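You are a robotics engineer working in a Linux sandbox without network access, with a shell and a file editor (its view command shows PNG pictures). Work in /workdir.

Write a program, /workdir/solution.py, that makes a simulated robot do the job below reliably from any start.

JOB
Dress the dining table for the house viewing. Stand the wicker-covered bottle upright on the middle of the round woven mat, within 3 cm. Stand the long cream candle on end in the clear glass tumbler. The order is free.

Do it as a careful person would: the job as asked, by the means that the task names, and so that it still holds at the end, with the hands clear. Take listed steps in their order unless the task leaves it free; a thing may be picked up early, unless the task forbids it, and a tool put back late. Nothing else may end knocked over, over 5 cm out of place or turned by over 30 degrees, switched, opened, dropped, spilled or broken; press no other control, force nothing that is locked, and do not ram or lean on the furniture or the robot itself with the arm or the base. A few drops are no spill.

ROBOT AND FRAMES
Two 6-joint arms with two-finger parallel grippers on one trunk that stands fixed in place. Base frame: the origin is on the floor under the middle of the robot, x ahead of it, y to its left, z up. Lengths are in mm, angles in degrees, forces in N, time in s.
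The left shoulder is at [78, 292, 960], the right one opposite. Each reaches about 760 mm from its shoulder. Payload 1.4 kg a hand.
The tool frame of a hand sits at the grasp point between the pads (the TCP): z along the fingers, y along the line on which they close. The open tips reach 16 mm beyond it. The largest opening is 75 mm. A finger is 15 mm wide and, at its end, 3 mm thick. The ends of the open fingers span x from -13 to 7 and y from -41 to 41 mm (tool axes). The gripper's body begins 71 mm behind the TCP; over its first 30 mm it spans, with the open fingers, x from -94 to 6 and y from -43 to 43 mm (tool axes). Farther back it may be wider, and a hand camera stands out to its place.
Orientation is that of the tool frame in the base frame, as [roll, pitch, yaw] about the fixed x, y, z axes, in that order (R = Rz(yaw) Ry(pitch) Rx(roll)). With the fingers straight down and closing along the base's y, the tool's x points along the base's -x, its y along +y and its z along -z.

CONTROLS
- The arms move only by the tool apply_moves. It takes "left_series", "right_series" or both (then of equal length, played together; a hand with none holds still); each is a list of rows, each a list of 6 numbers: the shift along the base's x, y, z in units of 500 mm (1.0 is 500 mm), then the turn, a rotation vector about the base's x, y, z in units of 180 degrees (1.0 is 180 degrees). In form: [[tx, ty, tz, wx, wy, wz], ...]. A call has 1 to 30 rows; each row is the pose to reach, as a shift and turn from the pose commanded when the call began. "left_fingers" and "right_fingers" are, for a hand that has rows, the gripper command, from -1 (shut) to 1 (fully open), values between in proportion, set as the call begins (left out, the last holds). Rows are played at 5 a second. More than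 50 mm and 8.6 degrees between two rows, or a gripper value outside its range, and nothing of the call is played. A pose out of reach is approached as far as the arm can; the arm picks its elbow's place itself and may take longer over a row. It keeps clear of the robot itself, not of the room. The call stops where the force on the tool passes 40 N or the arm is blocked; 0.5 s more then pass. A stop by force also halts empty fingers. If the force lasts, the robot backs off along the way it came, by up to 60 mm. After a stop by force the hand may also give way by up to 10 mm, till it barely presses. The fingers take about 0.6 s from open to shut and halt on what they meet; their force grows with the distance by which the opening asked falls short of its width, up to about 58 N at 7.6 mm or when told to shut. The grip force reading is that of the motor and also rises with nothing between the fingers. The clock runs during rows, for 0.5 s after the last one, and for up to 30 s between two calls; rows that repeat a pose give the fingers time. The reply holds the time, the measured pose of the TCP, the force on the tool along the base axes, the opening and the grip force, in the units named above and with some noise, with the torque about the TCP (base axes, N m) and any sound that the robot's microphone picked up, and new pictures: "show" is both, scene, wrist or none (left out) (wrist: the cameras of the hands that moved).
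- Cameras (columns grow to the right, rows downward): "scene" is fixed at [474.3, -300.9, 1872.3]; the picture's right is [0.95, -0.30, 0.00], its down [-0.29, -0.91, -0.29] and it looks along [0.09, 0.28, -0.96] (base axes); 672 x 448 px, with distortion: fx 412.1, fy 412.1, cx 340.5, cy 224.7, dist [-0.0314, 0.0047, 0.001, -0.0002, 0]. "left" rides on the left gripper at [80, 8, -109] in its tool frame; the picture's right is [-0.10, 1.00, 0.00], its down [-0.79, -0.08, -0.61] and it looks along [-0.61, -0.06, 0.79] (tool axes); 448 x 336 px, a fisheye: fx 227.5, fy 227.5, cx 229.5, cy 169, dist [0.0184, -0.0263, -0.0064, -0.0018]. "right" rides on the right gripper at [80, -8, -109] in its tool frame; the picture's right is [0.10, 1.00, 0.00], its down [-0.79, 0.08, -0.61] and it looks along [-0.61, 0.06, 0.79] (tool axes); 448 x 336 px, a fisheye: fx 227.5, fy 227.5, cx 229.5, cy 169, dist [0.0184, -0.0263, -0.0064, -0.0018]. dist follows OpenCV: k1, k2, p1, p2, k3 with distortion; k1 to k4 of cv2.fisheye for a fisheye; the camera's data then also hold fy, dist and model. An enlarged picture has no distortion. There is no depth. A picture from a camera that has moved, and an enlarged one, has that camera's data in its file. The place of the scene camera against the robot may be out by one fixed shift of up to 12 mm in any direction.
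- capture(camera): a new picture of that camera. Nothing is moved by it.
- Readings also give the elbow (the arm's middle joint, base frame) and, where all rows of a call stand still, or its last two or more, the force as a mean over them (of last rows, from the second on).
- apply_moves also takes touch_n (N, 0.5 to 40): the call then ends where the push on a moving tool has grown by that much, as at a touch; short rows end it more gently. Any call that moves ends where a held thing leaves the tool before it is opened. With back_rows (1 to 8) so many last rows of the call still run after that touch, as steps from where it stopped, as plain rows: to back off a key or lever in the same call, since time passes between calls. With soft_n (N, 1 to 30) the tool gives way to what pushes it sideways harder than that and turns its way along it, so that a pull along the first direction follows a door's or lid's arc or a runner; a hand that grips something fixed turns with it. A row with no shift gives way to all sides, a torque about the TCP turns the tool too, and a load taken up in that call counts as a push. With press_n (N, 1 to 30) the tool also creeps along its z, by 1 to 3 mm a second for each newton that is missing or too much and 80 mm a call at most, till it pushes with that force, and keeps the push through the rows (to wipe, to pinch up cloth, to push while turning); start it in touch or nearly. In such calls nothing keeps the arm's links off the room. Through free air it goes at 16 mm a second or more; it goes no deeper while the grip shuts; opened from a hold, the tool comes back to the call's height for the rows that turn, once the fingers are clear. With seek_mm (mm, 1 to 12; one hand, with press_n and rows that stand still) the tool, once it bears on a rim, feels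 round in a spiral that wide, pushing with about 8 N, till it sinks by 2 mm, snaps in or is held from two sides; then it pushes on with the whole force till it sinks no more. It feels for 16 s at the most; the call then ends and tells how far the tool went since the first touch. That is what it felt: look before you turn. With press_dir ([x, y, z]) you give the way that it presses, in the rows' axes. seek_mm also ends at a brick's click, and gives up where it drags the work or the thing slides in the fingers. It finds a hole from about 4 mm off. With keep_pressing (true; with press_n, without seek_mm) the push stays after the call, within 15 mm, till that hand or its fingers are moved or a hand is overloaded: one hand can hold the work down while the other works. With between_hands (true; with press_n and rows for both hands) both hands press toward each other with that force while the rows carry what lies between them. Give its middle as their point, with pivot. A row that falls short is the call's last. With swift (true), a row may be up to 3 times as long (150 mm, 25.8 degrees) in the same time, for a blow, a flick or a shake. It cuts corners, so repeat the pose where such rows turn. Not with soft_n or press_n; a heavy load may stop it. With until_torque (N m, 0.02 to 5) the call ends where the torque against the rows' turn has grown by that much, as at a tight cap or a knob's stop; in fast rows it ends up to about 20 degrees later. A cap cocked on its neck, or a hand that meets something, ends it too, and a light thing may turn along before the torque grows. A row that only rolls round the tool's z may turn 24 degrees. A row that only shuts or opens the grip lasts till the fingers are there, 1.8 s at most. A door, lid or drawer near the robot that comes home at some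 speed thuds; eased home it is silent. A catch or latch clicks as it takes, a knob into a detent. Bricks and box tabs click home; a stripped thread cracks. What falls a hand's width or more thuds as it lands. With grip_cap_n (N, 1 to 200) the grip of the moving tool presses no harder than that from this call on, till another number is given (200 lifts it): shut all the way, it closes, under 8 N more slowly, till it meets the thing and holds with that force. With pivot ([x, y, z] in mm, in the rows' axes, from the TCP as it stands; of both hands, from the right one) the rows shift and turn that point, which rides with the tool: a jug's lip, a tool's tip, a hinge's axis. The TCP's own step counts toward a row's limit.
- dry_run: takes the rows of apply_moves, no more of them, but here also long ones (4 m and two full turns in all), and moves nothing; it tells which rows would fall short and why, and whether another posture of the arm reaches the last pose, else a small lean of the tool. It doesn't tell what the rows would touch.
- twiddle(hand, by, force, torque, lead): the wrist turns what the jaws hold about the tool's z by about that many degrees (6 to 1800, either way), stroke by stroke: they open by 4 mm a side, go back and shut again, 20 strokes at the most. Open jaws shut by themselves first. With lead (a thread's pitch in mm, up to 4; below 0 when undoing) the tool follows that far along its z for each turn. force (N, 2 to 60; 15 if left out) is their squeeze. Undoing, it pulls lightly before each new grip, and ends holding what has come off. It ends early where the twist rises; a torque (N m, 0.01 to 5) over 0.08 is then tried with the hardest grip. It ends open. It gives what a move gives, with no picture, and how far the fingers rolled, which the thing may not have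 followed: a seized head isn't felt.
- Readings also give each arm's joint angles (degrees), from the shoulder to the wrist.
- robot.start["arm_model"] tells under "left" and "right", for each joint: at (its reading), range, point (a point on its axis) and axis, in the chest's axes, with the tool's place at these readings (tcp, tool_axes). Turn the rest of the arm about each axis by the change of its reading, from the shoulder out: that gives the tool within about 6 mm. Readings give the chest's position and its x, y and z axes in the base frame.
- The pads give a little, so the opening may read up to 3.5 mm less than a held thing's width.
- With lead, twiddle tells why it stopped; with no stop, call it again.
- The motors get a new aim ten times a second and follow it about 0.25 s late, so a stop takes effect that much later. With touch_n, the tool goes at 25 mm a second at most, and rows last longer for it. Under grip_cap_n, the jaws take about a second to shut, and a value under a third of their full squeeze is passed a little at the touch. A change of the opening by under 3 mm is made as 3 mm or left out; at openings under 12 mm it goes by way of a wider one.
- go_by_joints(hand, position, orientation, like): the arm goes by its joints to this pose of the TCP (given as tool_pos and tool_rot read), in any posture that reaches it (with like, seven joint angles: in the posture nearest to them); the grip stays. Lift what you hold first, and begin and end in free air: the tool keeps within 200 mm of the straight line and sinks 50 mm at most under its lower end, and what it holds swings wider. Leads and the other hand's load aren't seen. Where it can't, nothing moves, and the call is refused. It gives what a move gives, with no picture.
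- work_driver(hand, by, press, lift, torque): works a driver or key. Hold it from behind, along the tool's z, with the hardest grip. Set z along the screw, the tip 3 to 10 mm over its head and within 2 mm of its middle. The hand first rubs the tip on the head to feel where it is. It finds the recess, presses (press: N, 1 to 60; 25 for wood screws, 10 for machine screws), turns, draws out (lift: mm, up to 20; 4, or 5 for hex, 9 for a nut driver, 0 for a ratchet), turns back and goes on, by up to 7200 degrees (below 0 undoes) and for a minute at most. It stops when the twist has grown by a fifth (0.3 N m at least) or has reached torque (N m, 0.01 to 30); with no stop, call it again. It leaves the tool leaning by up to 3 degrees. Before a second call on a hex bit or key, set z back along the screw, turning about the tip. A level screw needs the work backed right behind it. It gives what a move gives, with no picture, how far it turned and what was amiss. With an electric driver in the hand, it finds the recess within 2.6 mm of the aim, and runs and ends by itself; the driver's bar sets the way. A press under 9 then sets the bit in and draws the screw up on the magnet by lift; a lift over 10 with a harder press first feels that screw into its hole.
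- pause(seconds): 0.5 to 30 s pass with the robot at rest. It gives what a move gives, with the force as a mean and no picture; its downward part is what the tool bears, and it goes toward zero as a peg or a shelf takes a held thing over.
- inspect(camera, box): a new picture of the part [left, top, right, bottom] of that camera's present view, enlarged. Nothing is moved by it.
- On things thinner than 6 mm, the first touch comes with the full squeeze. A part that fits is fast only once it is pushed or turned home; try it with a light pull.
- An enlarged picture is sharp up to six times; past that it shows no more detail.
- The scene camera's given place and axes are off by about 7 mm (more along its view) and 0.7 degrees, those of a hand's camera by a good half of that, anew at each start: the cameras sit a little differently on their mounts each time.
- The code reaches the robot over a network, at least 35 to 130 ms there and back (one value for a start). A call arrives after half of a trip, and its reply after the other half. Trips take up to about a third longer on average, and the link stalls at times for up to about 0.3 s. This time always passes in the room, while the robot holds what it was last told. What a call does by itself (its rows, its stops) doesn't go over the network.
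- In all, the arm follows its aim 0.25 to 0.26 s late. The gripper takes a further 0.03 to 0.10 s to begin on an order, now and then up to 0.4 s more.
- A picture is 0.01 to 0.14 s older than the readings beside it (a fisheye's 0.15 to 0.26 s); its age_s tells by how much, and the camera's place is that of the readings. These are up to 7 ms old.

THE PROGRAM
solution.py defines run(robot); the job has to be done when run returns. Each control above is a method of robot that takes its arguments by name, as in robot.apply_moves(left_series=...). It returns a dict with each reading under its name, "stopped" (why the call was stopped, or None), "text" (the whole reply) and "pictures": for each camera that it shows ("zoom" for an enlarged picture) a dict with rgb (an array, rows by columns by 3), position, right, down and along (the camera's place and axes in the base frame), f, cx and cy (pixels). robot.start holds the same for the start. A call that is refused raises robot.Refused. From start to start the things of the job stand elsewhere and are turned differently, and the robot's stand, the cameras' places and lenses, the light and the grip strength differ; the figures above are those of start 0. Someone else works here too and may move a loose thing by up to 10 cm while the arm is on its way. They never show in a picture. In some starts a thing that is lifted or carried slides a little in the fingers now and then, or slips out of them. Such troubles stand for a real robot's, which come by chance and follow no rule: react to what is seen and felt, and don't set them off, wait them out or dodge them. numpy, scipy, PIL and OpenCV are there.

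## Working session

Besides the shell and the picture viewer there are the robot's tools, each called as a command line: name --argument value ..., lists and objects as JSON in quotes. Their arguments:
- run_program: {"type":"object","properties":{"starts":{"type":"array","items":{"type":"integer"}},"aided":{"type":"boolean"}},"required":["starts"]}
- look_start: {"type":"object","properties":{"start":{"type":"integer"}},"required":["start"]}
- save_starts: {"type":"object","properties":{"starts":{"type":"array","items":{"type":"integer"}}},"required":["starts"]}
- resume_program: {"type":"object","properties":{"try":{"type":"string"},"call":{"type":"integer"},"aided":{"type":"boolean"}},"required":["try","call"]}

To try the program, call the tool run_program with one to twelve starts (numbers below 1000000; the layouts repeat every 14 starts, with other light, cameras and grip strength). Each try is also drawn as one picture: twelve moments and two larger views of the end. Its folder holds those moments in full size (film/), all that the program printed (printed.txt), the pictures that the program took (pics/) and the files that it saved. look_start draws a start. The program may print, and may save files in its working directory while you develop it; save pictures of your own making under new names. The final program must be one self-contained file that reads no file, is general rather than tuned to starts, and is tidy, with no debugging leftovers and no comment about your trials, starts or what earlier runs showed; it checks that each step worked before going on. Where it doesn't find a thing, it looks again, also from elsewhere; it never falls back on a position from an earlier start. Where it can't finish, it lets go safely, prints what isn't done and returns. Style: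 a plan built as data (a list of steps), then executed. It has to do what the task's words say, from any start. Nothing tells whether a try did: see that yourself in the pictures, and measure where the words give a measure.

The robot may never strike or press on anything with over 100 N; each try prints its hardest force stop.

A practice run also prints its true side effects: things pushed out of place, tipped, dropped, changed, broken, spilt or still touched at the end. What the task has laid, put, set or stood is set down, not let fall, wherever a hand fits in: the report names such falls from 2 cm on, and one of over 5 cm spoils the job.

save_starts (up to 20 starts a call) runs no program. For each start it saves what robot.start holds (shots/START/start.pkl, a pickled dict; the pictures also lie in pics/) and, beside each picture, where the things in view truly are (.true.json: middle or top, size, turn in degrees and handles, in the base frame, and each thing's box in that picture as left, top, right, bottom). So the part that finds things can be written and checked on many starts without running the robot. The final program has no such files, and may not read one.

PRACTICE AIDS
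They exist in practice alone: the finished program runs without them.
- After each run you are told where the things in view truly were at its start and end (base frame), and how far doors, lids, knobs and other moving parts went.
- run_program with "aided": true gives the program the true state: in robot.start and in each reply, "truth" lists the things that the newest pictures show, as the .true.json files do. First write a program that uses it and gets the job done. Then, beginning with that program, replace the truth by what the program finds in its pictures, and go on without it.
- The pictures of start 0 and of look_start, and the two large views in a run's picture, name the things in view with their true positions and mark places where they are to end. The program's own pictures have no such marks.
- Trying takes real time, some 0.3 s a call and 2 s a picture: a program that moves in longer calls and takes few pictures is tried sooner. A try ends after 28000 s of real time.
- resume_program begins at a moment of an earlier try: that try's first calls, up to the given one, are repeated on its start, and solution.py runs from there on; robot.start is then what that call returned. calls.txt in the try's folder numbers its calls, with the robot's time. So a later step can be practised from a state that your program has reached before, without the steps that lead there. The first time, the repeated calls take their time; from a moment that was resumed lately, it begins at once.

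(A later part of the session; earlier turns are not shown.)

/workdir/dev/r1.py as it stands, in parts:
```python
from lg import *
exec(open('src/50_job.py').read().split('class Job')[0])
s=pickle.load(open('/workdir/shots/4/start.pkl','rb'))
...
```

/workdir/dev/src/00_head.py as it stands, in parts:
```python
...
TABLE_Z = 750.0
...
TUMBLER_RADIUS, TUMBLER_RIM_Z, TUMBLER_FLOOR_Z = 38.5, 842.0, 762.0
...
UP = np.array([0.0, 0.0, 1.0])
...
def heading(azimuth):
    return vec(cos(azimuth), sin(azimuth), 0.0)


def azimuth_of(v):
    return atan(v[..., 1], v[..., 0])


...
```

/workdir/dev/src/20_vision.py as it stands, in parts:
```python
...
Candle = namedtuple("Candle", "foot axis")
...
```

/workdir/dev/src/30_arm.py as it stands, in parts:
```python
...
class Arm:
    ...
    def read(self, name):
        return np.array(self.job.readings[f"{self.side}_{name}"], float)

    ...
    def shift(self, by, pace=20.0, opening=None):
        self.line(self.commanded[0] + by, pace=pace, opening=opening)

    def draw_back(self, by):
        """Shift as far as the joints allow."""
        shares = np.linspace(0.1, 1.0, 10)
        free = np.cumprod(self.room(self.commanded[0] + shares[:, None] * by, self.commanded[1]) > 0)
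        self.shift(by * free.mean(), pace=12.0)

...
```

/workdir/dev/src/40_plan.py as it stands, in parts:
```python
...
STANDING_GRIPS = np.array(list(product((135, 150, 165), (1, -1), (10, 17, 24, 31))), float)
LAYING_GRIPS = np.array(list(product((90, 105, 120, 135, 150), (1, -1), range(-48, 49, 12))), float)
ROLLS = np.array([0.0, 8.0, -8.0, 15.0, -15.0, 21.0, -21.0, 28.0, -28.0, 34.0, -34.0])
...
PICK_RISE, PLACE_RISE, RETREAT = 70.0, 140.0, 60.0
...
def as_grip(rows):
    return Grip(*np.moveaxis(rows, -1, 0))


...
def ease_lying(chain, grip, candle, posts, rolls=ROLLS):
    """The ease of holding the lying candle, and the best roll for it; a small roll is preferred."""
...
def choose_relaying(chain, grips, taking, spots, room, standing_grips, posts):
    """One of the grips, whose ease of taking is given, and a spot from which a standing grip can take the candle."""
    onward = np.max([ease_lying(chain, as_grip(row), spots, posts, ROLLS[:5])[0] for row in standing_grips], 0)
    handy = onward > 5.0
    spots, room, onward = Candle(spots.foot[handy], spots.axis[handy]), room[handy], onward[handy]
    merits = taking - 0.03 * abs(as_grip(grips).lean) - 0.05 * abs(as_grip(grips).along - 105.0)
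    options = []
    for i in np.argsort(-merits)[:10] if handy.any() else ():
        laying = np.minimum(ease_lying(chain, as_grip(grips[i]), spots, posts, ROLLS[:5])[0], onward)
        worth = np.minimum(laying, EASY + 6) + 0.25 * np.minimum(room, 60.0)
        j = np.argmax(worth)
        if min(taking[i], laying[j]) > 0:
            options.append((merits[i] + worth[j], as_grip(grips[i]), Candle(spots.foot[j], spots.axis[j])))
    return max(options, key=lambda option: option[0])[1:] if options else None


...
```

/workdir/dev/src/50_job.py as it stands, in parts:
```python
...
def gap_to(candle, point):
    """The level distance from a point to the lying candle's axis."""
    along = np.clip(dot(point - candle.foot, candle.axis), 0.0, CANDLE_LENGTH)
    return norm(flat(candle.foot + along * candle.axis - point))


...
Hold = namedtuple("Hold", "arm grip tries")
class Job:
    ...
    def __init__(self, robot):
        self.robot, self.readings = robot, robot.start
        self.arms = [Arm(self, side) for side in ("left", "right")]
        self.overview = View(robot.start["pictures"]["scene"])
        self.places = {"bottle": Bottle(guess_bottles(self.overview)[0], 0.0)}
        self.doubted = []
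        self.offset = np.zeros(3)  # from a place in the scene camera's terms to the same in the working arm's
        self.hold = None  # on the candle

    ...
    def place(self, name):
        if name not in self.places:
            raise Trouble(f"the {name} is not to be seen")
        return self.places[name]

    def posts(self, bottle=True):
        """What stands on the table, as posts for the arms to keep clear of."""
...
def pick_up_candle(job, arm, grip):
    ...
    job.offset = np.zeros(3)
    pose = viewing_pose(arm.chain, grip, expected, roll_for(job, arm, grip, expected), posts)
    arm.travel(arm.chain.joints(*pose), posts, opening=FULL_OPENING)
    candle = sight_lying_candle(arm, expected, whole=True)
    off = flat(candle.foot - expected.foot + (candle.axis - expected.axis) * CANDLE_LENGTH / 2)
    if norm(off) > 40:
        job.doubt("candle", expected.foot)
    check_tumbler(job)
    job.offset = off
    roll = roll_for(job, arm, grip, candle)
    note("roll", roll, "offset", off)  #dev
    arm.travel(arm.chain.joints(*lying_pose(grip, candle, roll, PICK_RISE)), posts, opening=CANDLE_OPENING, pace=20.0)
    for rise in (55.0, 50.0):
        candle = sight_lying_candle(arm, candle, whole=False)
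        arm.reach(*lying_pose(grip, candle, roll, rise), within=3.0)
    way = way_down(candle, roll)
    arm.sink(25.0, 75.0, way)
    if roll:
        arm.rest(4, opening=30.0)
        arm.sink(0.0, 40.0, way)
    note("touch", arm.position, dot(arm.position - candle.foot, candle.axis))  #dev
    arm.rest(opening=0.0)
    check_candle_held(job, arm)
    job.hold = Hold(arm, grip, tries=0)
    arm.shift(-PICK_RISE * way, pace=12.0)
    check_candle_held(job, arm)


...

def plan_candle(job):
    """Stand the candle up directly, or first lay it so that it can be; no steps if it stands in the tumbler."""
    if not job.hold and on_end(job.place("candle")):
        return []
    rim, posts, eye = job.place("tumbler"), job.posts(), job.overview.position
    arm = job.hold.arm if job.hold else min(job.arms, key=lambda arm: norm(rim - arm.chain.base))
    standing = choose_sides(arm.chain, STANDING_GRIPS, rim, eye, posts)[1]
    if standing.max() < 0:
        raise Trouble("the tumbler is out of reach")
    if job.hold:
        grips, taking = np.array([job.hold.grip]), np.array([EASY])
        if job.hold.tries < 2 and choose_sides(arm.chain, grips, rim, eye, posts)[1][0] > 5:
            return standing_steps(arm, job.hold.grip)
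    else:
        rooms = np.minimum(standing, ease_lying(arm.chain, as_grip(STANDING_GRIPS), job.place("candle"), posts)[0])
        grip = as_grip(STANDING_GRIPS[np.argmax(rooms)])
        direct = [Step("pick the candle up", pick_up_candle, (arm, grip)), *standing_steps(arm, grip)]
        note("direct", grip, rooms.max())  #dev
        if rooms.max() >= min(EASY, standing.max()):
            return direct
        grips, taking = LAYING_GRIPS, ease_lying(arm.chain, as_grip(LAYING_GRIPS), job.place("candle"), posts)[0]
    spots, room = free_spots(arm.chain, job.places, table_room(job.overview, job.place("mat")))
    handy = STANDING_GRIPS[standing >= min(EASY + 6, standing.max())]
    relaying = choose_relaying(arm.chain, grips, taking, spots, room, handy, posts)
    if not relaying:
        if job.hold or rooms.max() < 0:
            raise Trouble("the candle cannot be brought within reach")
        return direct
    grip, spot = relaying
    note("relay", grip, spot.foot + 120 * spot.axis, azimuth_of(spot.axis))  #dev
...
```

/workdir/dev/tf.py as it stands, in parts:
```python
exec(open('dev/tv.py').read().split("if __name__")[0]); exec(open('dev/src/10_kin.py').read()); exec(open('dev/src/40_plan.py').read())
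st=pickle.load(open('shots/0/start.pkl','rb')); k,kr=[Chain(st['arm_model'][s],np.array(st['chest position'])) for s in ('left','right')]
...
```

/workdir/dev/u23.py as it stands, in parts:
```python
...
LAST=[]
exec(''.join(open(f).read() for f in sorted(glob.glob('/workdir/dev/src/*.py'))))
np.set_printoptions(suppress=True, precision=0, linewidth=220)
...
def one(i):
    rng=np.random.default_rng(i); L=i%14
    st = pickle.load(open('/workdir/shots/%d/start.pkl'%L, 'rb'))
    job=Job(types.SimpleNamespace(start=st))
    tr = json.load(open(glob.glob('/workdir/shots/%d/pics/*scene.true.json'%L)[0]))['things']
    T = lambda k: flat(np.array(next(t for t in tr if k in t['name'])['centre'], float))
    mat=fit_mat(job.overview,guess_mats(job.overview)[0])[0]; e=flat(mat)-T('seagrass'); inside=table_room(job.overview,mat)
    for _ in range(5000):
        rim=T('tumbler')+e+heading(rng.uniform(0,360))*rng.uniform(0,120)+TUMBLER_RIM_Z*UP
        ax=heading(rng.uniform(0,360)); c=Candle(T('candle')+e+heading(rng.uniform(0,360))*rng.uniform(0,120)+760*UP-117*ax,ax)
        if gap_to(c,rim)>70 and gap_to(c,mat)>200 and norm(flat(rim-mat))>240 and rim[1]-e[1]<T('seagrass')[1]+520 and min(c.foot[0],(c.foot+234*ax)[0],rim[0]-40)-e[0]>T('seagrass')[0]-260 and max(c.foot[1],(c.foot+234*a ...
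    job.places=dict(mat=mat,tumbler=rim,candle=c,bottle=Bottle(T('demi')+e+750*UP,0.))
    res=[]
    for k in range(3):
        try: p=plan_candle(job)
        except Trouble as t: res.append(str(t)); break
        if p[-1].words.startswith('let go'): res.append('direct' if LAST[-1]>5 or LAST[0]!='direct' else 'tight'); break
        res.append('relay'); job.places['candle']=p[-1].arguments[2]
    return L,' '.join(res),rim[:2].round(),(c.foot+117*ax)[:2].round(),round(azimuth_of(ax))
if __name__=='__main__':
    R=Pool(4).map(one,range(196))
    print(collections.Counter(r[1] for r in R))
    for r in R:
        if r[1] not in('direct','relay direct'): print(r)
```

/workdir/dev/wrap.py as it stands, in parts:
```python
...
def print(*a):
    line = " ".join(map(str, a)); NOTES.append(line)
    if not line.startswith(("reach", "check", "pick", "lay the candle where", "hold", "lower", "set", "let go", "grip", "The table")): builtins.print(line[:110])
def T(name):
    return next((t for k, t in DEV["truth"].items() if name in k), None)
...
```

run_program --starts '[210,224,238,252,266]' --aided true

```text
start 210: the program ran to its end; ended at 170 s after 147 calls; force stops 0; side effects: none; picture: runs/041_start210/film.png
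truly, at the start (base frame, mm): wicker demijohn middle [649.0, -340.0, 883.0], turned -90.0 degrees; round seagrass mat middle [607.0, -44.0, 759.0], turned -90.0 degrees; dinner candle middle [643.0, 356.0, 761.0], turned 73.0 degrees; tumbler middle [515.0, 302.0, 796.0], turned 102.0 degrees; green stopper middle [650.0, -340.0, 1014.0], turned -90.0 degrees; woven place mat middle [631.0, -11.0, 753.0], its own corners [[483.0, -226.0, 753.0], [788.0, -226.0, 753.0], [769.0, 205.0, 753.0], [463.0, 187.0, 753.0]], 97% lying open
truly, at the end (base frame, mm): wicker demijohn middle [649.0, -340.0, 883.0], turned -90.0 degrees; round seagrass mat middle [607.0, -44.0, 759.0], turned -90.0 degrees; dinner candle middle [519.0, 306.0, 882.0], turned -163.0 degrees; tumbler middle [515.0, 302.0, 796.0], turned 102.0 degrees; green stopper middle [650.0, -340.0, 1014.0], turned -90.0 degrees

start 224: the program ran to its end; ended at 196 s after 158 calls; force stops 0; side effects: none; picture: runs/041_start224/film.png
truly, at the start (base frame, mm): wicker demijohn middle [649.0, -340.0, 883.0], turned -90.0 degrees; round seagrass mat middle [607.0, -44.0, 759.0], turned -90.0 degrees; dinner candle middle [643.0, 356.0, 761.0], turned 73.0 degrees; tumbler middle [515.0, 302.0, 796.0], turned 102.0 degrees; green stopper middle [650.0, -340.0, 1014.0], turned -90.0 degrees; woven place mat middle [631.0, -11.0, 753.0], its own corners [[483.0, -226.0, 753.0], [788.0, -226.0, 753.0], [769.0, 205.0, 753.0], [463.0, 187.0, 753.0]], 97% lying open
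truly, at the end (base frame, mm): wicker demijohn middle [649.0, -340.0, 883.0], turned -90.0 degrees; round seagrass mat middle [607.0, -44.0, 759.0], turned -90.0 degrees; dinner candle middle [525.0, 382.0, 882.0], turned 175.0 degrees; tumbler middle [522.0, 377.0, 796.0], turned 101.0 degrees; green stopper middle [650.0, -340.0, 1014.0], turned -90.0 degrees
trouble: the tumbler may have been moved

start 238: the program ran to its end; ended at 164 s after 134 calls; force stops 0; side effects: none; picture: runs/041_start238/film.png
truly, at the start (base frame, mm): wicker demijohn middle [649.0, -340.0, 883.0], turned -90.0 degrees; round seagrass mat middle [607.0, -44.0, 759.0], turned -90.0 degrees; dinner candle middle [643.0, 356.0, 761.0], turned 73.0 degrees; tumbler middle [515.0, 302.0, 796.0], turned 102.0 degrees; green stopper middle [650.0, -340.0, 1014.0], turned -90.0 degrees; woven place mat middle [631.0, -11.0, 753.0], its own corners [[483.0, -226.0, 753.0], [788.0, -226.0, 753.0], [769.0, 205.0, 753.0], [463.0, 187.0, 753.0]], 97% lying open
truly, at the end (base frame, mm): wicker demijohn middle [649.0, -340.0, 883.0], turned -90.0 degrees; round seagrass mat middle [607.0, -44.0, 759.0], turned -90.0 degrees; dinner candle middle [518.0, 309.0, 882.0], turned -132.0 degrees; tumbler middle [515.0, 302.0, 796.0], turned 102.0 degrees; green stopper middle [650.0, -340.0, 1014.0], turned -90.0 degrees

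start 252: the program ran to its end; ended at 298 s after 189 calls; force stops 0; side effects: none; picture: runs/041_start252/film.png
truly, at the start (base frame, mm): wicker demijohn middle [649.0, -340.0, 883.0], turned -90.0 degrees; round seagrass mat middle [607.0, -44.0, 759.0], turned -90.0 degrees; dinner candle middle [643.0, 356.0, 761.0], turned 73.0 degrees; tumbler middle [515.0, 302.0, 796.0], turned 102.0 degrees; green stopper middle [650.0, -340.0, 1014.0], turned -90.0 degrees
truly, at the end (base frame, mm): wicker demijohn middle [649.0, -340.0, 883.0], turned -90.0 degrees; round seagrass mat middle [607.0, -44.0, 759.0], turned -90.0 degrees; dinner candle middle [643.0, 356.0, 761.0], turned 73.0 degrees; tumbler middle [584.0, 366.0, 796.0], turned 102.0 degrees; green stopper middle [650.0, -340.0, 1014.0], turned -90.0 degrees
trouble: the tumbler may have been moved
trouble: a pose is out of the left arm's reach
trouble: a pose is out of the left arm's reach
trouble: a pose is out of the left arm's reach
trouble: a pose is out of the left arm's reach
trouble: a pose is out of the left arm's reach
trouble: a pose is out of the left arm's reach
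trouble: a pose is out of the left arm's reach
trouble: a pose is out of the left arm's reach
trouble: a pose is out of the left arm's reach
trouble: a pose is out of the left arm's reach
trouble: a pose is out of the left arm's reach
trouble: a pose is out of the left arm's reach
trouble: a pose is out of the left arm's reach
Not done: the candle stands in the tumbler

start 266: the program ran to its end; ended at 167 s after 137 calls; force stops 0; side effects: none; picture: runs/041_start266/film.png
truly, at the start (base frame, mm): wicker demijohn middle [649.0, -340.0, 883.0], turned -90.0 degrees; round seagrass mat middle [607.0, -44.0, 759.0], turned -90.0 degrees; dinner candle middle [643.0, 356.0, 761.0], turned 73.0 degrees; tumbler middle [515.0, 302.0, 796.0], turned 102.0 degrees; green stopper middle [650.0, -340.0, 1014.0], turned -90.0 degrees; woven place mat middle [631.0, -11.0, 753.0], its own corners [[483.0, -226.0, 753.0], [788.0, -226.0, 753.0], [769.0, 205.0, 753.0], [463.0, 187.0, 753.0]], 97% lying open
truly, at the end (base frame, mm): wicker demijohn middle [649.0, -340.0, 883.0], turned -90.0 degrees; round seagrass mat middle [607.0, -44.0, 759.0], turned -90.0 degrees; dinner candle middle [519.0, 304.0, 882.0], turned -73.0 degrees; tumbler middle [515.0, 302.0, 796.0], turned 102.0 degrees; green stopper middle [650.0, -340.0, 1014.0], turned -90.0 degrees
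```

```bash
cd /workdir; for d in runs/041_*; do echo $d; grep -h ' roll \|touch\|trouble\|relay\|direct\|TRUE candle' $d/notes.txt | head -12 | cut -c1-130; done
```

```text
runs/041_start210
   #3 t7       TRUE candle [643.0, 356.0, 761.0] 73.00 0 [750.0, 772.0]
   #7 t7 direct (135.00 1.00 10.00) 2.44
   #7 t7 relay (105.00 1.00 12.00) [639.2 302.8 760. ] 105.00
   #11 t18 roll 34.00 offset [13.5  7.5  0. ]
   #33 t41 touch [638.8 349.8 777.2] 106.25
   #36 t44       TRUE candle [613.0, 359.0, 801.0] 71.00 37 [784.0, 819.0]
   #51 t59 touch [661.9 294.  785.1] 21.00
   #56 t70       TRUE candle [668.0, 307.0, 760.0] 108.00 54 [743.0, 777.0]
   #60 t70 direct (165.00 -1.00 31.00) 15.56
   #64 t79 roll 21.00 offset [10.8 12.7  0. ]
   #90 t104 touch [653.6 355.  778.8] 162.05
   #95 t116       TRUE candle [519.0, 307.0, 1005.0] -3.00 87 [884.0, 1126.0]
runs/041_start224
   #3 t7       TRUE candle [643.0, 356.0, 761.0] 73.00 0 [750.0, 772.0]
   #7 t7 direct (150.00 -1.00 10.00) 0.30
   #7 t7 relay (90.00 1.00 0.00) [460.  197.3 760. ] -90.00
trouble: the tumbler may have been moved
   #20 t26 direct (150.00 -1.00 10.00) -4.56
   #20 t26 relay (150.00 1.00 -12.00) [460.  223.3 760. ] 90.00
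   #24 t36 roll 28.00 offset [-13.7   7.3   0. ]
   #46 t63 touch [648.2 392.7 779.4] 153.54
   #49 t67       TRUE candle [611.0, 360.0, 805.0] 73.00 6 [789.0, 821.0]
   #64 t84 touch [447.  260.7 775.2] 0.00
   #69 t95       TRUE candle [452.0, 227.0, 761.0] 92.00 36 [745.0, 776.0]
   #73 t95 direct (135.00 -1.00 31.00) 18.77
runs/041_start238
   #3 t7       TRUE candle [643.0, 356.0, 761.0] 73.00 0 [750.0, 772.0]
   #7 t7 direct (135.00 1.00 10.00) 1.23
   #7 t7 relay (105.00 1.00 12.00) [639.2 323.  760. ] 105.00
   #11 t18 roll 34.00 offset [ 2. -5.  0.]
   #35 t44 touch [642.3 353.9 777.4] 107.95
   #38 t48       TRUE candle [612.0, 358.0, 801.0] 71.00 46 [783.0, 820.0]
   #54 t65 touch [648.7 301.8 781.8] 15.00
   #59 t76       TRUE candle [653.0, 310.0, 760.0] 107.00 54 [743.0, 777.0]
   #63 t76 direct (165.00 1.00 10.00) 13.64
   #67 t86 roll 21.00 offset [7.7 0.9 0. ]
   #87 t109 touch [630.3 362.9 777. ] 164.52
   #91 t118       TRUE candle [523.0, 306.0, 991.0] 27.00 85 [869.0, 1112.0]
runs/041_start252
   #3 t7       TRUE candle [643.0, 356.0, 761.0] 73.00 0 [750.0, 772.0]
   #7 t7 direct (135.00 1.00 10.00) 2.44
   #7 t7 relay (105.00 1.00 12.00) [639.2 303.  760. ] 105.00
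trouble: the tumbler may have been moved
   #20 t27 direct (165.00 1.00 10.00) 0.79
   #24 t37 roll 34.00 offset [24.1  8.8  0. ]
trouble: a pose is out of the left arm's reach
   #33 t47 direct (165.00 1.00 10.00) 0.79
   #37 t57 roll 34.00 offset [23.8  7.7  0. ]
trouble: a pose is out of the left arm's reach
   #46 t67 direct (165.00 1.00 10.00) 0.76
   #50 t78 roll 34.00 offset [23.4  7.9  0. ]
runs/041_start266
   #3 t7       TRUE candle [643.0, 356.0, 761.0] 73.00 0 [750.0, 772.0]
   #7 t7 direct (150.00 -1.00 10.00) -0.58
   #7 t7 relay (105.00 1.00 0.00) [460. 217. 760.] -90.00
   #11 t18 roll 28.00 offset [-10.9  -5.4   0. ]
   #35 t44 touch [641.6 348.  777.2] 106.73
   #38 t48       TRUE candle [620.0, 358.0, 806.0] 72.00 42 [790.0, 822.0]
   #52 t66 touch [450.8 227.3 777.1] 0.00
   #57 t76       TRUE candle [446.0, 224.0, 759.0] -87.00 72 [743.0, 775.0]
   #61 t76 direct (135.00 1.00 10.00) 22.00
   #65 t86 roll 0.00 offset [-10.3 -14.5   0. ]
   #81 t103 touch [452.1 202.3 767.2] 134.10
   #85 t113       TRUE candle [525.0, 289.0, 1007.0] 3.00 91 [886.0, 1128.0]
```

```bash
cd /workdir; python - <<'EOF'
def sub(f, a, b, n=1):
    p='dev/src/'+f; s=open(p).read(); assert s.count(a)==n,(f,a,s.count(a)); open(p,'w').write(s.replace(a,b))
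sub('40_plan.py','product((90, 105, 120, 135, 150), (1, -1), range(-48, 49, 12))','product((30, 50, 70, 90, 105, 120, 135, 150, 175, 200), (1, -1), range(-48, 49, 12))')
sub('40_plan.py','LAYING_GRIPS = np.array(list(product((30, 50, 70, 90, 105, 120, 135, 150, 175, 200), (1, -1), range(-48, 49, 12))), float)',
 'LAYING_GRIPS = np.array(list(product((30, 55, 80, 100, 120, 140, 165, 190), (1, -1), range(-48, 49, 12))), float)')
sub('40_plan.py','''    merits = taking - 0.03 * abs(as_grip(grips).lean) - 0.05 * abs(as_grip(grips).along - 105.0)
    options = []
    for i in np.argsort(-merits)[:10] if handy.any() else ():
        laying''','''    merits = taking - 0.03 * abs(as_grip(grips).lean) - 0.09 * abs(as_grip(grips).along - 105.0)
    options = []
    for i in np.argsort(-merits) if handy.any() else ():
        if taking[i] <= 0 or len(options) == 10:
            continue
        laying''')
sub('40_plan.py','''        if min(taking[i], laying[j]) > 0:''','''        if laying[j] > 0:''')
sub('50_job.py','''        self.doubted = []
''','''        self.doubted = []  # places at which a thing was not met
        self.missed = []  # grips with which the candle was not got
''')
sub('50_job.py','''    job.offset = off
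''','''    job.offset = off
    job.missed.append(grip)
''')
sub('50_job.py','''    job.hold = Hold(arm, grip, tries=0)
    arm.shift(-PICK_RISE * way, pace=12.0)
''','''    job.hold, job.missed = Hold(arm, grip, tries=0), []
    arm.draw_back((TUMBLER_RIM_Z - TABLE_Z + 15.0) * UP)
''')
sub('50_job.py','''def plan_candle(job):''','''def ease_of_taking(job, arm, grips):
    """The ease of taking the lying candle by each grip; those that have missed it, and their like, count for less."""
    rooms = ease_lying(arm.chain, as_grip(grips), job.place("candle"), job.posts())[0]
    for missed in job.missed:
        rooms = np.where((abs(grips - missed) <= [20.0, 0.0, 12.0]).all(-1), np.minimum(0.5 * rooms, rooms), rooms)
    return rooms


def plan_candle(job):''')
sub('50_job.py','''        rooms = np.minimum(standing, ease_lying(arm.chain, as_grip(STANDING_GRIPS), job.place("candle"), posts)[0])
''','''        rooms = np.minimum(standing, ease_of_taking(job, arm, STANDING_GRIPS))
''')
sub('50_job.py','''        grips, taking = LAYING_GRIPS, ease_lying(arm.chain, as_grip(LAYING_GRIPS), job.place("candle"), posts)[0]
''','''        grips, taking = LAYING_GRIPS, ease_of_taking(job, arm, LAYING_GRIPS)
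''')
s=open('dev/u23.py').read()
s=s.replace("rng=np.random.default_rng(i); L=i%14","rng=np.random.default_rng(i); L=i%14 if i<112 else 0")
s=s.replace("""        rim=T('tumbler')+e+heading(rng.uniform(0,360))*rng.uniform(0,120)+TUMBLER_RIM_Z*UP
        ax=heading(rng.uniform(0,360)); c=Candle(T('candle')+e+heading(rng.uniform(0,360))*rng.uniform(0,120)+760*UP-117*ax,ax)
        if gap_to(c,rim)>70 and gap_to(c,mat)>200""","""        mv=heading(rng.uniform(0,360))*rng.uniform(50,100); w=rng.uniform()<0.5
        rim=T('tumbler')+e+mv*w+TUMBLER_RIM_Z*UP
        ax=heading(next(t for t in tr if 'candle' in t['name'])['yaw']); c=Candle(T('candle')+e+mv*(not w)+760*UP-117*ax,ax)
        if 50<gap_to(c,rim)<(90 if _<500 and i<140 else 900) and gap_to(c,mat)>180""")
s=s.replace("res.append('relay');","res.append('relay'); G=p[0].arguments[1]; info=(G,ease_lying(p[0].arguments[0].chain,G,c,job.posts())) if k==0 else info;").replace("    res=[]\n","    res=[];info=None\n").replace(",round(azimuth_of(ax))",",round(azimuth_of(ax)),info and np.array([*info[0],*info[1]])")
s=s.replace("range(196)","range(160)").replace("Pool(4)","Pool(2)").replace("if r[1] not in('direct','relay direct'): print(r)","if r[1] not in('direct','relay direct') or (r[-1] is not None and r[-1][3]<12): print(r)")
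s+="    print(collections.Counter(r[-1][0] for r in R if r[-1] is not None))\n"
open('dev/u23.py','w').write(s)
EOF
time OMP_NUM_THREADS=1 python dev/u23.py 2>&1 | tail -40
```

```text
Counter({'relay direct': 129, 'direct': 28, 'relay relay direct': 3})
(0, 'relay direct', array([541., 282.]), array([629., 378.]), 73, array([100.,   1.,   0.,   8.,  21.]))
(0, 'relay direct', array([553., 335.]), array([629., 378.]), 73, array([120.,   1.,   0.,   4.,  28.]))
(0, 'relay direct', array([512., 265.]), array([629., 378.]), 73, array([100.,   1.,   0.,   8.,  21.]))
(5, 'relay direct', array([513., 387.]), array([619., 355.]), 10, array([120.,   1., -36.,  10., -21.]))
(0, 'relay direct', array([555., 331.]), array([629., 378.]), 73, array([120.,   1.,   0.,   4.,  28.]))
(0, 'relay direct', array([534., 273.]), array([629., 378.]), 73, array([100.,   1.,   0.,   8.,  21.]))
(4, 'relay direct', array([457., 282.]), array([490., 237.]), 12, array([165.,   1., -12.,  10.,  -8.]))
(0, 'relay direct', array([555., 330.]), array([629., 378.]), 73, array([120.,   1.,   0.,   4.,  28.]))
(0, 'relay direct', array([553., 349.]), array([629., 378.]), 73, array([140.,   1.,   0.,   4.,  28.]))
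(0, 'relay direct', array([523., 279.]), array([629., 378.]), 73, array([100.,   1.,   0.,   8.,  21.]))
(0, 'relay direct', array([533., 282.]), array([629., 378.]), 73, array([100.,   1.,   0.,   8.,  21.]))
(0, 'relay direct', array([528., 272.]), array([629., 378.]), 73, array([100.,   1.,   0.,   8.,  21.]))
(0, 'relay direct', array([524., 252.]), array([629., 378.]), 73, array([120.,   1.,   0.,   8.,  28.]))
(0, 'relay direct', array([557., 317.]), array([629., 378.]), 73, array([100.,   1.,   0.,   8.,  21.]))
(0, 'relay direct', array([557., 347.]), array([629., 378.]), 73, array([120.,   1.,   0.,   3.,  28.]))
(0, 'relay direct', array([539., 244.]), array([629., 378.]), 73, array([100.,   1.,   0.,   8.,  21.]))
(0, 'relay direct', array([520., 236.]), array([629., 378.]), 73, array([140.,   1., -12.,  12.,  21.]))
(0, 'relay direct', array([561., 345.]), array([629., 378.]), 73, array([120.,   1.,   0.,   4.,  28.]))
(0, 'relay direct', array([541., 274.]), array([629., 378.]), 73, array([100.,   1.,   0.,   8.,  21.]))
(0, 'relay direct', array([538., 277.]), array([629., 378.]), 73, array([100.,   1.,   0.,   8.,  21.]))
(0, 'relay direct', array([501., 324.]), array([684., 386.]), 73, array([100.,   1., -36.,  11.,  21.]))
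(0, 'relay direct', array([515., 273.]), array([629., 378.]), 73, array([140.,   1.,   0.,   8.,  28.]))
(0, 'relay direct', array([523., 258.]), array([629., 378.]), 73, array([100.,   1.,   0.,   8.,  21.]))
(0, 'relay relay direct', array([501., 324.]), array([718., 372.]), 73, array([80., -1.,  0.,  4., 34.]))
(0, 'relay direct', array([556., 355.]), array([629., 378.]), 73, array([ 30.,  -1., -24.,  10.,   8.]))
(0, 'relay relay direct', array([501., 324.]), array([726., 381.]), 73, array([80., -1.,  0.,  4., 34.]))
(0, 'relay direct', array([501., 324.]), array([672., 324.]), 73, array([100.,   1., -36.,  12.,  21.]))
(0, 'relay relay direct', array([501., 324.]), array([716., 361.]), 73, array([80., -1.,  0.,  4., 34.]))
(0, 'relay direct', array([530., 251.]), array([629., 378.]), 73, array([100.,   1.,   0.,   8.,  21.]))
Counter({np.float64(100.0): 40, np.float64(120.0): 21, np.float64(30.0): 20, np.float64(140.0): 15, np.float64(55.0): 12, np.float64(80.0): 9, np.float64(165.0): 8, np.float64(190.0): 7})
real	4m11.899s
user	7m45.275s
sys	0m2.182s
```

```bash
cd /workdir && ls dev dev/src runs | head -120 && wc -l dev/src/*.py && cat dev/build.sh
```

```text
dev:
_x.py
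b1.py
b2.py
build.sh
e1.py
e10.py
e2.py
e3.py
e4.py
e5.py
e6.py
e7.py
e8.py
e9.py
f1.py
f2.py
f3.py
f4.py
f5.py
final_v1.py
hd.py
hd2.py
k1.py
k2.py
k3.py
k4.py
k5.py
k6.py
lg.py
lib0.py
m1.png
m2.png
m3.png
masks.pkl
model.py
montage.py
n1.py
old_outline.py
old_vision.py
r1.py
src
src_034
t.py
t2.py
tf.py
tf2.py
tf3.py
tf4.py
tf5.py
tf6.py
th.py
tn.py
tr.py
tv.py
u1.py
u10.py
u11.py
u12.py
u2.py
u20.py
u21.py
u22.py
u23.py
u24.py
u3.py
u4.py
u5.py
u6.pkl
u6.py
u7.py
u8.py
u9.py
v.py
wrap.py
x_aside.py
x_blind.py
x_fake.py
x_lift.py
x_roll.py
x_side.py

dev/src:
00_head.py
10_kin.py
20_vision.py
30_arm.py
40_plan.py
50_job.py

runs:
002_start4
003_start4
004_start5
005_start5
006_start5
007_start5
008_start11
008_start19
008_start6
009_start6
010_start6
011_start0
011_start11
011_start5
012_start11
013_start11
013_start5
014_start9
019_start0
019_start1
019_start10
019_start11
019_start31
019_start62
019_start83
019_start9
020_start1
020_start9
021_start0
  117 dev/src/00_head.py
  132 dev/src/10_kin.py
  448 dev/src/20_vision.py
  140 dev/src/30_arm.py
  158 dev/src/40_plan.py
  527 dev/src/50_job.py
 1522 total
#!/bin/bash
# usage: build.sh final | dev [CHEAT]
cd /workdir
if [ "$1" = final ]; then cat dev/src/*.py | grep -v '#dev$' > solution.py
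else (cat dev/src/*.py; echo "CHEAT = ${2:-0}"; cat dev/wrap.py $3) > solution.py; fi
python -m py_compile solution.py && wc -l solution.py
```

```bash
cd /workdir && cat dev/src/00_head.py dev/src/10_kin.py dev/src/30_arm.py
```

```text
"""Stand the candle in the tumbler and the wicker bottle on the middle of the round mat.

Lengths are in mm and angles in degrees, in the robot's base frame.
"""
from collections import namedtuple
from itertools import product

import cv2
import numpy as np
from scipy.interpolate import RegularGridInterpolator
from scipy.spatial.transform import Rotation

# The things of the job.
TABLE_Z = 750.0
MAT_RADIUS, MAT_Z = 190.0, 762.0
TUMBLER_RADIUS, TUMBLER_RIM_Z, TUMBLER_FLOOR_Z = 38.5, 842.0, 762.0
CANDLE_LENGTH, CANDLE_RADIUS = 234.0, 10.0
CANDLE_PROFILE = ((0, 8.0), (4, 9.6), (15, 10.3), (120, 9.0), (215, 6.9), (228, 6.0), (234, 3.5))  # along, radius
BASKET_RADIUS, BASKET_HEIGHT = 85.0, 165.0
BOTTLE_POSTS = ((90.0, 195.0), (72.0, 240.0), (30.0, 285.0))  # radius, height
BOTTLE_WEIGHT = 13.0  # N
STOPPER_RADIUS, BOTTLE_HEIGHT, NECK_HEIGHT = 20.0, 278.0, 232.0
NECK_PROFILE = ((-44.7, 58.9), (-33.7, 42.8), (-23.2, 27.6), (-9.2, 18.6), (7, 17.2), (22, 18.9), (34, 19.1),
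                (38, 19.1), (44.8, 16.4))  # above the grip, radius
HANDLE_PATH = ((31, 248), (44, 242), (56, 236), (66, 225), (76, 206), (81, 194))  # from the axis, height
LABEL_PLACE, LABEL_RADIUS = (53.7, 189.3), 18.0  # as above
LABEL_TURN, LABEL_SLOPE = -38.0, 47.5  # from the handle, from level
COLLAR_RADIUS, COLLAR_CANE, COLLAR_RISE = 20.3, 4.1, 15.0

UP = np.array([0.0, 0.0, 1.0])


# ---------------------------------------------------------------- geometry

def vec(x, y, z):
    return np.stack(np.broadcast_arrays(x, y, z), -1).astype(float)


def norm(v):
    return np.linalg.norm(v, axis=-1)


def unit(v):
    return v / (norm(v)[..., None] + 1e-12)


def dot(a, b):
    return np.sum(a * b, -1)


def flat(v):
    return v * [1.0, 1.0, 0.0]


def sin(angle):
    return np.sin(np.radians(angle))


def cos(angle):
    return np.cos(np.radians(angle))


def atan(y, x):
    return np.degrees(np.arctan2(y, x))


def wrap(angle):
    return (angle + 180.0) % 360.0 - 180.0


def heading(azimuth):
    return vec(cos(azimuth), sin(azimuth), 0.0)


def azimuth_of(v):
    return atan(v[..., 1], v[..., 0])


def mix(a, b, angle):
    """The direction that lies `angle` from a toward b, which is square to a."""
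    return a * cos(angle)[..., None] + b * sin(angle)[..., None]


def turn(axis, angle):
    return Rotation.from_rotvec(unit(axis) * np.radians(angle)).as_matrix()


def frame(x, z):
    x, z = np.broadcast_arrays(x, z)
    return np.stack([x, np.cross(z, x), z], -1)


def aim(azimuth, dip):
    """Tool axes that point along `azimuth`, `dip` below level, with the hand camera underneath."""
    return frame(mix(heading(azimuth), -UP, dip + 90.0), mix(heading(azimuth), -UP, dip))


def best_of(rated):
    """The best of (thing, rating) pairs."""
    return max(rated, key=lambda pair: pair[1])


def maximise(score, start, spread, rounds=14, tries=240):
    """Cross-entropy search; `score` rates a batch of parameter rows."""
    rng = np.random.default_rng(0)
    mean, cov = np.array(start, float), np.diag(np.square(spread)).astype(float)
    best, best_score = mean, -np.inf
    for _ in range(rounds):
        rows = rng.multivariate_normal(mean, cov, tries)
        rows[0], rows[1] = mean, best
        scores = score(rows)
        elite = rows[np.argsort(-scores)[:tries // 8]]
        best, best_score = elite[0], scores.max()
        cov = 0.3 * cov + 0.7 * (elite - mean).T @ (elite - mean) / len(elite)
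        mean = elite.mean(0)
    return best, float(best_score)


# ---------------------------------------------------------------- the arm's shape

JOINTS = [0, 1, 3, 4, 5, 6]
WRIST_BALL, CAMERA_BALL = 8, 9
STIFFNESS = np.array([80.0, 80.0, 80.0, 18.0, 10.0, 10.0])  # N m per radian


class Chain:
    """An arm's kinematics; all methods take batches."""

    def __init__(self, model, chest):
        points, axes, at = np.array(model["point"]) + chest, np.array(model["axis"]), model["at"]
        self.base = vec(points[0, 0], points[0, 1], points[1, 2])
        self.offset = norm(flat(points[1] - points[0]))
        self.upper, self.fore = norm(points[3] - points[1]), norm(points[4] - points[3])
        self.neck = abs(dot(points[5] - points[4], np.cross(axes[4], axes[5])))
        wrist = points[5] + axes[5] * dot(points[6] - points[5], axes[5])
        self.tool = np.array(model["tool_axes"]) @ (np.array(model["tcp"]) + chest - wrist)
        fore = points[4] - points[3]
        self.bend = at[1] + at[3] - atan(dot(fore, np.cross(axes[1], UP)), fore[2])
        self.sign = axes[0, 2]
        self.low, self.high = np.array(model["range"], float)[JOINTS].T
        self.low[2] = self.bend + 11.0  # short of the stretched elbow
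        self.low[4], self.high[4] = 10.0, 170.0  # short of where two wrist joints line up

    def joints(self, position, axes):
        """Joint angles for a tool pose; NaN out of reach."""
        wrist = position - axes @ self.tool - self.base
        azimuth = azimuth_of(wrist)
        out, x, z = heading(azimuth), axes[..., 0], axes[..., 2]
        pitch = atan(dot(z, out), z[..., 2]) % 360.0
        swing = np.degrees(np.arcsin(np.clip(dot(z, heading(azimuth + 90.0)), -1, 1)))
        r = norm(flat(wrist)) - self.offset - self.neck * sin(pitch)
        h = wrist[..., 2] - self.neck * cos(pitch)
        c = (r * r + h * h - self.upper ** 2 - self.fore ** 2) / (2 * self.upper * self.fore)
        elbow = np.degrees(np.arccos(np.where(np.abs(c) < 0.98, c, np.nan)))
        shoulder = atan(r, h) - atan(self.fore * sin(elbow), self.upper + self.fore * cos(elbow))
        unrolled = mix(UP, out, pitch + 90.0)
        roll = atan(dot(np.cross(unrolled, x), z), dot(unrolled, x))
        return np.stack([self.sign * azimuth, shoulder, elbow + self.bend, pitch - shoulder - elbow - self.bend,
                         90.0 - self.sign * swing, self.sign * roll], -1)

    def links(self, q):
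        """Shoulder, elbow, the two wrist joints and the TCP, with the tool's axes."""
        q1, q2, q3, q4, q5, q6 = np.moveaxis(q, -1, 0)
        out, left = heading(self.sign * q1), heading(self.sign * q1 + 90.0)
        shoulder = self.base + self.offset * out
        elbow = shoulder + self.upper * mix(UP, out, q2)
        knuckle = elbow + self.fore * mix(UP, out, q2 + q3 - self.bend)
        along = mix(UP, out, q2 + q3 + q4)
        wrist = knuckle + self.neck * along
        z = mix(along, left, self.sign * (90.0 - q5))
        unrolled = mix(UP, out, q2 + q3 + q4 + 90.0)
        axes = frame(mix(unrolled, np.cross(z, unrolled), self.sign * q6), z)
        return shoulder, elbow, knuckle, wrist, wrist + axes @ self.tool, axes

    def pose(self, q):
        return self.links(q)[-2:]

    def margin(self, q):
        """Degrees left to the nearest joint limit."""
        return np.nan_to_num(np.minimum(q - self.low, self.high - q).min(-1), nan=-180.0)

    def slack(self, q):
        """By how much the arm can still stretch."""
        span = [np.sqrt(self.upper ** 2 + self.fore ** 2 + 2 * self.upper * self.fore * cos(elbow - self.bend))
                for elbow in (self.low[2], q[..., 2])]
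        return np.nan_to_num(span[0] - span[1])

    def sag(self, q, weight):
        """By how much the soft joints must be led to bear a weight at the TCP."""
        rise = self.pose(q[..., None, :] + 0.1 * np.eye(6))[0][..., 2] - self.pose(q)[0][..., None, 2]
        return np.degrees(weight * rise / np.radians(0.1) / 1000.0 / STIFFNESS)

    def balls(self, q, hand):
        """Centres and radii of balls that cover the arm; `hand` has rows x, y, z, radius in the tool frame."""
        shoulder, elbow, knuckle, wrist, tcp, axes = self.links(q)
        arm = [a + (b - a) * t for a, b in ((shoulder, elbow), (elbow, knuckle)) for t in (0.25, 0.5, 0.75, 1.0)]
        centres = np.concatenate([np.stack(arm + [wrist], -2),
                                  tcp[..., None, :] + hand[:, :3] @ np.swapaxes(axes, -1, -2)], -2)
        return centres, np.concatenate([np.full(len(arm) + 1, 42.0), hand[:, 3]])

    def camera_room(self, centres):
        """How far the hand camera keeps off the shoulder and the upper arm."""
        camera = centres[..., CAMERA_BALL, :]
        off_shoulder = norm(flat(camera - self.base) + np.maximum(camera - self.base, 0.0) * UP) - 105.0
        return np.nan_to_num(np.minimum(off_shoulder, norm(centres[..., :4, :] - camera[..., None, :]).min(-1) - 75.0))


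def hand_balls(opening, fingertips=True):
    """Balls that cover the gripper and its camera, in the tool frame."""
    balls = [(92, 0, -120, 24), (50, 0, -130, 14), (-44, 0, -125, 36)]
    balls += [(x, y, -84, 15) for x, y in product((-80, -44, -8), (-32, 0, 32))]
    fingers = [(-4, 6, -26, 11), (-29, 6, -26, 11), (-6, 18, -54, 14), (-30, 18, -54, 14), (-54, 16, -56, 14)]
    fingers += [(0, 2, 10, 7), (-8, 3, -4, 12)] * fingertips
    balls += [(x, side * (opening / 2 + y), z, r) for (x, y, z, r), side in product(fingers, (1, -1))]
    return np.array(balls, float)


def clearance(centres, radii, posts):
    """The least gap between the balls and the table top or upright posts (x, y, radius, top)."""
    gap = centres[..., 2] - TABLE_Z
    for x, y, radius, top in posts:
        aside, above = np.hypot(centres[..., 0] - x, centres[..., 1] - y) - radius, centres[..., 2] - top
        gap = np.minimum(gap, np.hypot(np.maximum(aside, 0), np.maximum(above, 0))
                         + np.minimum(np.maximum(aside, above), 0))
    return np.nan_to_num((gap - radii).min(-1), nan=-999.0)


def route(chain, start, goal, hand, posts):
    """Joint angles from start to goal by way of two stations that keep the arm clear of the posts."""
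    t = np.linspace(0.0, 1.0, 9)[1:, None]

    def stations(rows):
        vias = start + (goal - start) * [[1 / 3], [2 / 3]] + rows.reshape(-1, 2, 6)
        return np.concatenate([np.tile(start, (len(rows), 1, 1)), vias, np.tile(goal, (len(rows), 1, 1))], 1)

    def score(rows):
        stops = stations(rows)
        q = (stops[:, :-1, None] + np.diff(stops, axis=1)[:, :, None] * t).reshape(len(rows), -1, 6)
        centres, radii = chain.balls(q, hand)
        moves = norm(np.diff(centres, axis=1)).mean(-1)
        crowding = np.square(np.maximum(60.0 - clearance(centres, radii, posts), 0.0) / 15.0)
        strain = (np.maximum(10.0 - chain.margin(q), 0.0) + np.maximum(40.0 - q[..., 2], 0.0)
                  + np.maximum(15.0 - chain.camera_room(centres), 0.0))
        inward = np.maximum(70.0 - dot(centres[..., WRIST_BALL, :] - chain.base, heading(chain.sign * q[..., 0])), 0.0)
        cost = (moves * (1.0 + crowding[:, 1:])).sum(-1) + 10 * (crowding + strain + inward).sum(-1)
        return -cost - norm(np.diff(stops, axis=1)).sum(-1)

    return stations(maximise(score, np.zeros(12), np.full(12, 14.0), 12, 128)[0][None])[0]


# ---------------------------------------------------------------- moving

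FEELING_STEP = 4.0


class Trouble(Exception):
    """A step did not work out."""


def attempt(action, *arguments):
    """Whether the action went through."""
    try:
        action(*arguments)
    except Trouble as trouble:
        print("trouble:", trouble)
        return False
    return True


def angle_between(a, b):
    return np.degrees(Rotation.from_matrix(a @ np.swapaxes(b, -1, -2)).magnitude())


class Arm:
    """One arm; it keeps track of its commanded pose, from which the robot counts all rows."""

    def __init__(self, job, side):
        self.job, self.side = job, side
        self.chain = Chain(job.readings["arm_model"][side], np.array(job.readings["chest position"]))
        self.commanded = self.position, self.axes
        self.camera_error = np.zeros(3)  # in the tool frame

    def read(self, name):
        return np.array(self.job.readings[f"{self.side}_{name}"], float)

    @property
    def position(self):
        return self.read("tool_pos")

    @property
    def axes(self):
        return Rotation.from_euler("xyz", self.read("tool_rot"), degrees=True).as_matrix()

    @property
    def q(self):
        return self.read("joint angles")[JOINTS]

    @property
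    def opening(self):
        return float(self.read("opening"))

    def look(self):
        """A view from the hand camera, whose place on the hand is put right by the fingers that it shows."""
        picture = self.job.robot.capture(camera=self.side)["pictures"][self.side]
        error, quality = fit_fingers(View(picture), self.position, self.axes, self.opening)
        note("fingers", error, quality)  #dev
        if quality > 0.7:
            self.camera_error = error
        return View(picture, self.side, self.axes @ self.camera_error)

    def room(self, position, axes):
        return self.chain.margin(self.chain.joints(position, axes))

    def play(self, poses, opening=None):
        """Go through the poses, one a row."""
        positions, axes = (np.array(part) for part in zip(*poses))
        if np.isnan(positions).any() or self.room(*poses[-1]) < min(0.0, self.room(*self.commanded) - 2.0):
            raise Trouble(f"a pose is out of the {self.side} arm's reach")
        for first in range(0, len(poses), 30):
            part = slice(first, first + 30)
            turns = Rotation.from_matrix(axes[part] @ self.commanded[1].T).as_rotvec() / np.pi
            orders = {f"{self.side}_series": np.hstack([(positions[part] - self.commanded[0]) / 500, turns]).tolist()}
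            if opening is not None:
                orders[f"{self.side}_fingers"] = float(np.clip(opening / 37.5 - 1.0, -1.0, 1.0))
            try:
                self.job.readings = self.job.robot.apply_moves(**orders)
            except self.job.robot.Refused as refusal:
                raise Trouble(refusal) from refusal
            self.commanded = positions[part][-1], axes[part][-1]
            if self.job.readings["stopped"] or norm(self.position - self.commanded[0]) > 45:
                self.commanded = self.position, self.axes
                raise Trouble(self.job.readings["stopped"] or f"the {self.side} arm fell short")

    def line(self, position, axes=None, pace=20.0, opening=None):
        """Go straight, by `pace` mm a row."""
        start, start_axes = self.commanded
        spin = Rotation.from_matrix((start_axes if axes is None else axes) @ start_axes.T).as_rotvec()
        rows = int(max(norm(position - start) / pace, np.degrees(norm(spin)) / min(6.0, pace / 2))) + 1
        self.play([(start + (position - start) * t, Rotation.from_rotvec(spin * t).as_matrix() @ start_axes)
                   for t in np.minimum(np.arange(1, rows + 2) / rows, 1.0)], opening)

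    def shift(self, by, pace=20.0, opening=None):
        self.line(self.commanded[0] + by, pace=pace, opening=opening)

    def draw_back(self, by):
        """Shift as far as the joints allow."""
        shares = np.linspace(0.1, 1.0, 10)
        free = np.cumprod(self.room(self.commanded[0] + shares[:, None] * by, self.commanded[1]) > 0)
        self.shift(by * free.mean(), pace=12.0)

    def reach(self, position, axes, pace=10.0, within=2.0, rounds=3):
        """Bring the measured pose to the given one, making up for what the joints lag."""
        for _ in range(rounds):
            if norm(position - self.position) < within and angle_between(axes, self.axes) < within / 2:
                return
            self.line(self.commanded[0] + position - self.position, axes @ self.axes.T @ self.commanded[1], pace)

    def rest(self, rows=5, opening=None):
        self.play([self.commanded] * rows, opening)

    def sink(self, free, limit, way=-UP):
        """Go down by `free`, then feel on till the hand stays behind its command, and take the push off again."""
        self.shift(free * way, pace=8.0)
        lags = [dot(self.commanded[0] - self.position, way)] * 2
        for _ in range(int(limit / FEELING_STEP)):
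            self.play([(self.commanded[0] + FEELING_STEP * way, self.commanded[1])])
            lags.append(dot(self.commanded[0] - self.position, way))
            push, halted = lags[-1] - sorted(lags[-8:])[1], lags[-1] - lags[-3] > FEELING_STEP
            if push > (7.2 if halted else 12.0):
                note("lags", np.round(lags))  #dev
                self.shift(-push * way)
                return
        raise Trouble(f"the {self.side} hand met nothing on its way down")

    def travel(self, goal, posts, load=(), opening=None, pace=35.0):
        """Go to joint angles through free air; `load` holds balls that cover a held thing."""
        if self.chain.margin(goal) < 0:
            raise Trouble(f"a pose is out of the {self.side} arm's reach")
        if norm(self.position - self.commanded[0]) > 14 or angle_between(self.axes, self.commanded[1]) > 4:
            self.commanded = self.position, self.axes
        hand = np.vstack([hand_balls(max(self.opening, opening or 0.0)), np.reshape(load, (-1, 4))])
        start = self.chain.joints(*self.commanded)
        stops = route(self.chain, np.where(np.isnan(start), self.q, start), goal, hand, posts)
        path = np.concatenate([np.linspace(a, b, 200) for a, b in zip(stops, stops[1:])])
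        positions, axes = self.chain.pose(path)
        effort = np.maximum(norm(np.diff(positions, axis=0)) / pace, angle_between(axes[1:], axes[:-1]) / 6.5).cumsum()
        rows = np.searchsorted(effort, np.linspace(0.0, effort[-1], int(effort[-1]) + 2)[1:-1])
        self.play([(positions[i + 1], axes[i + 1]) for i in [*rows, -2, -2]], opening)
```

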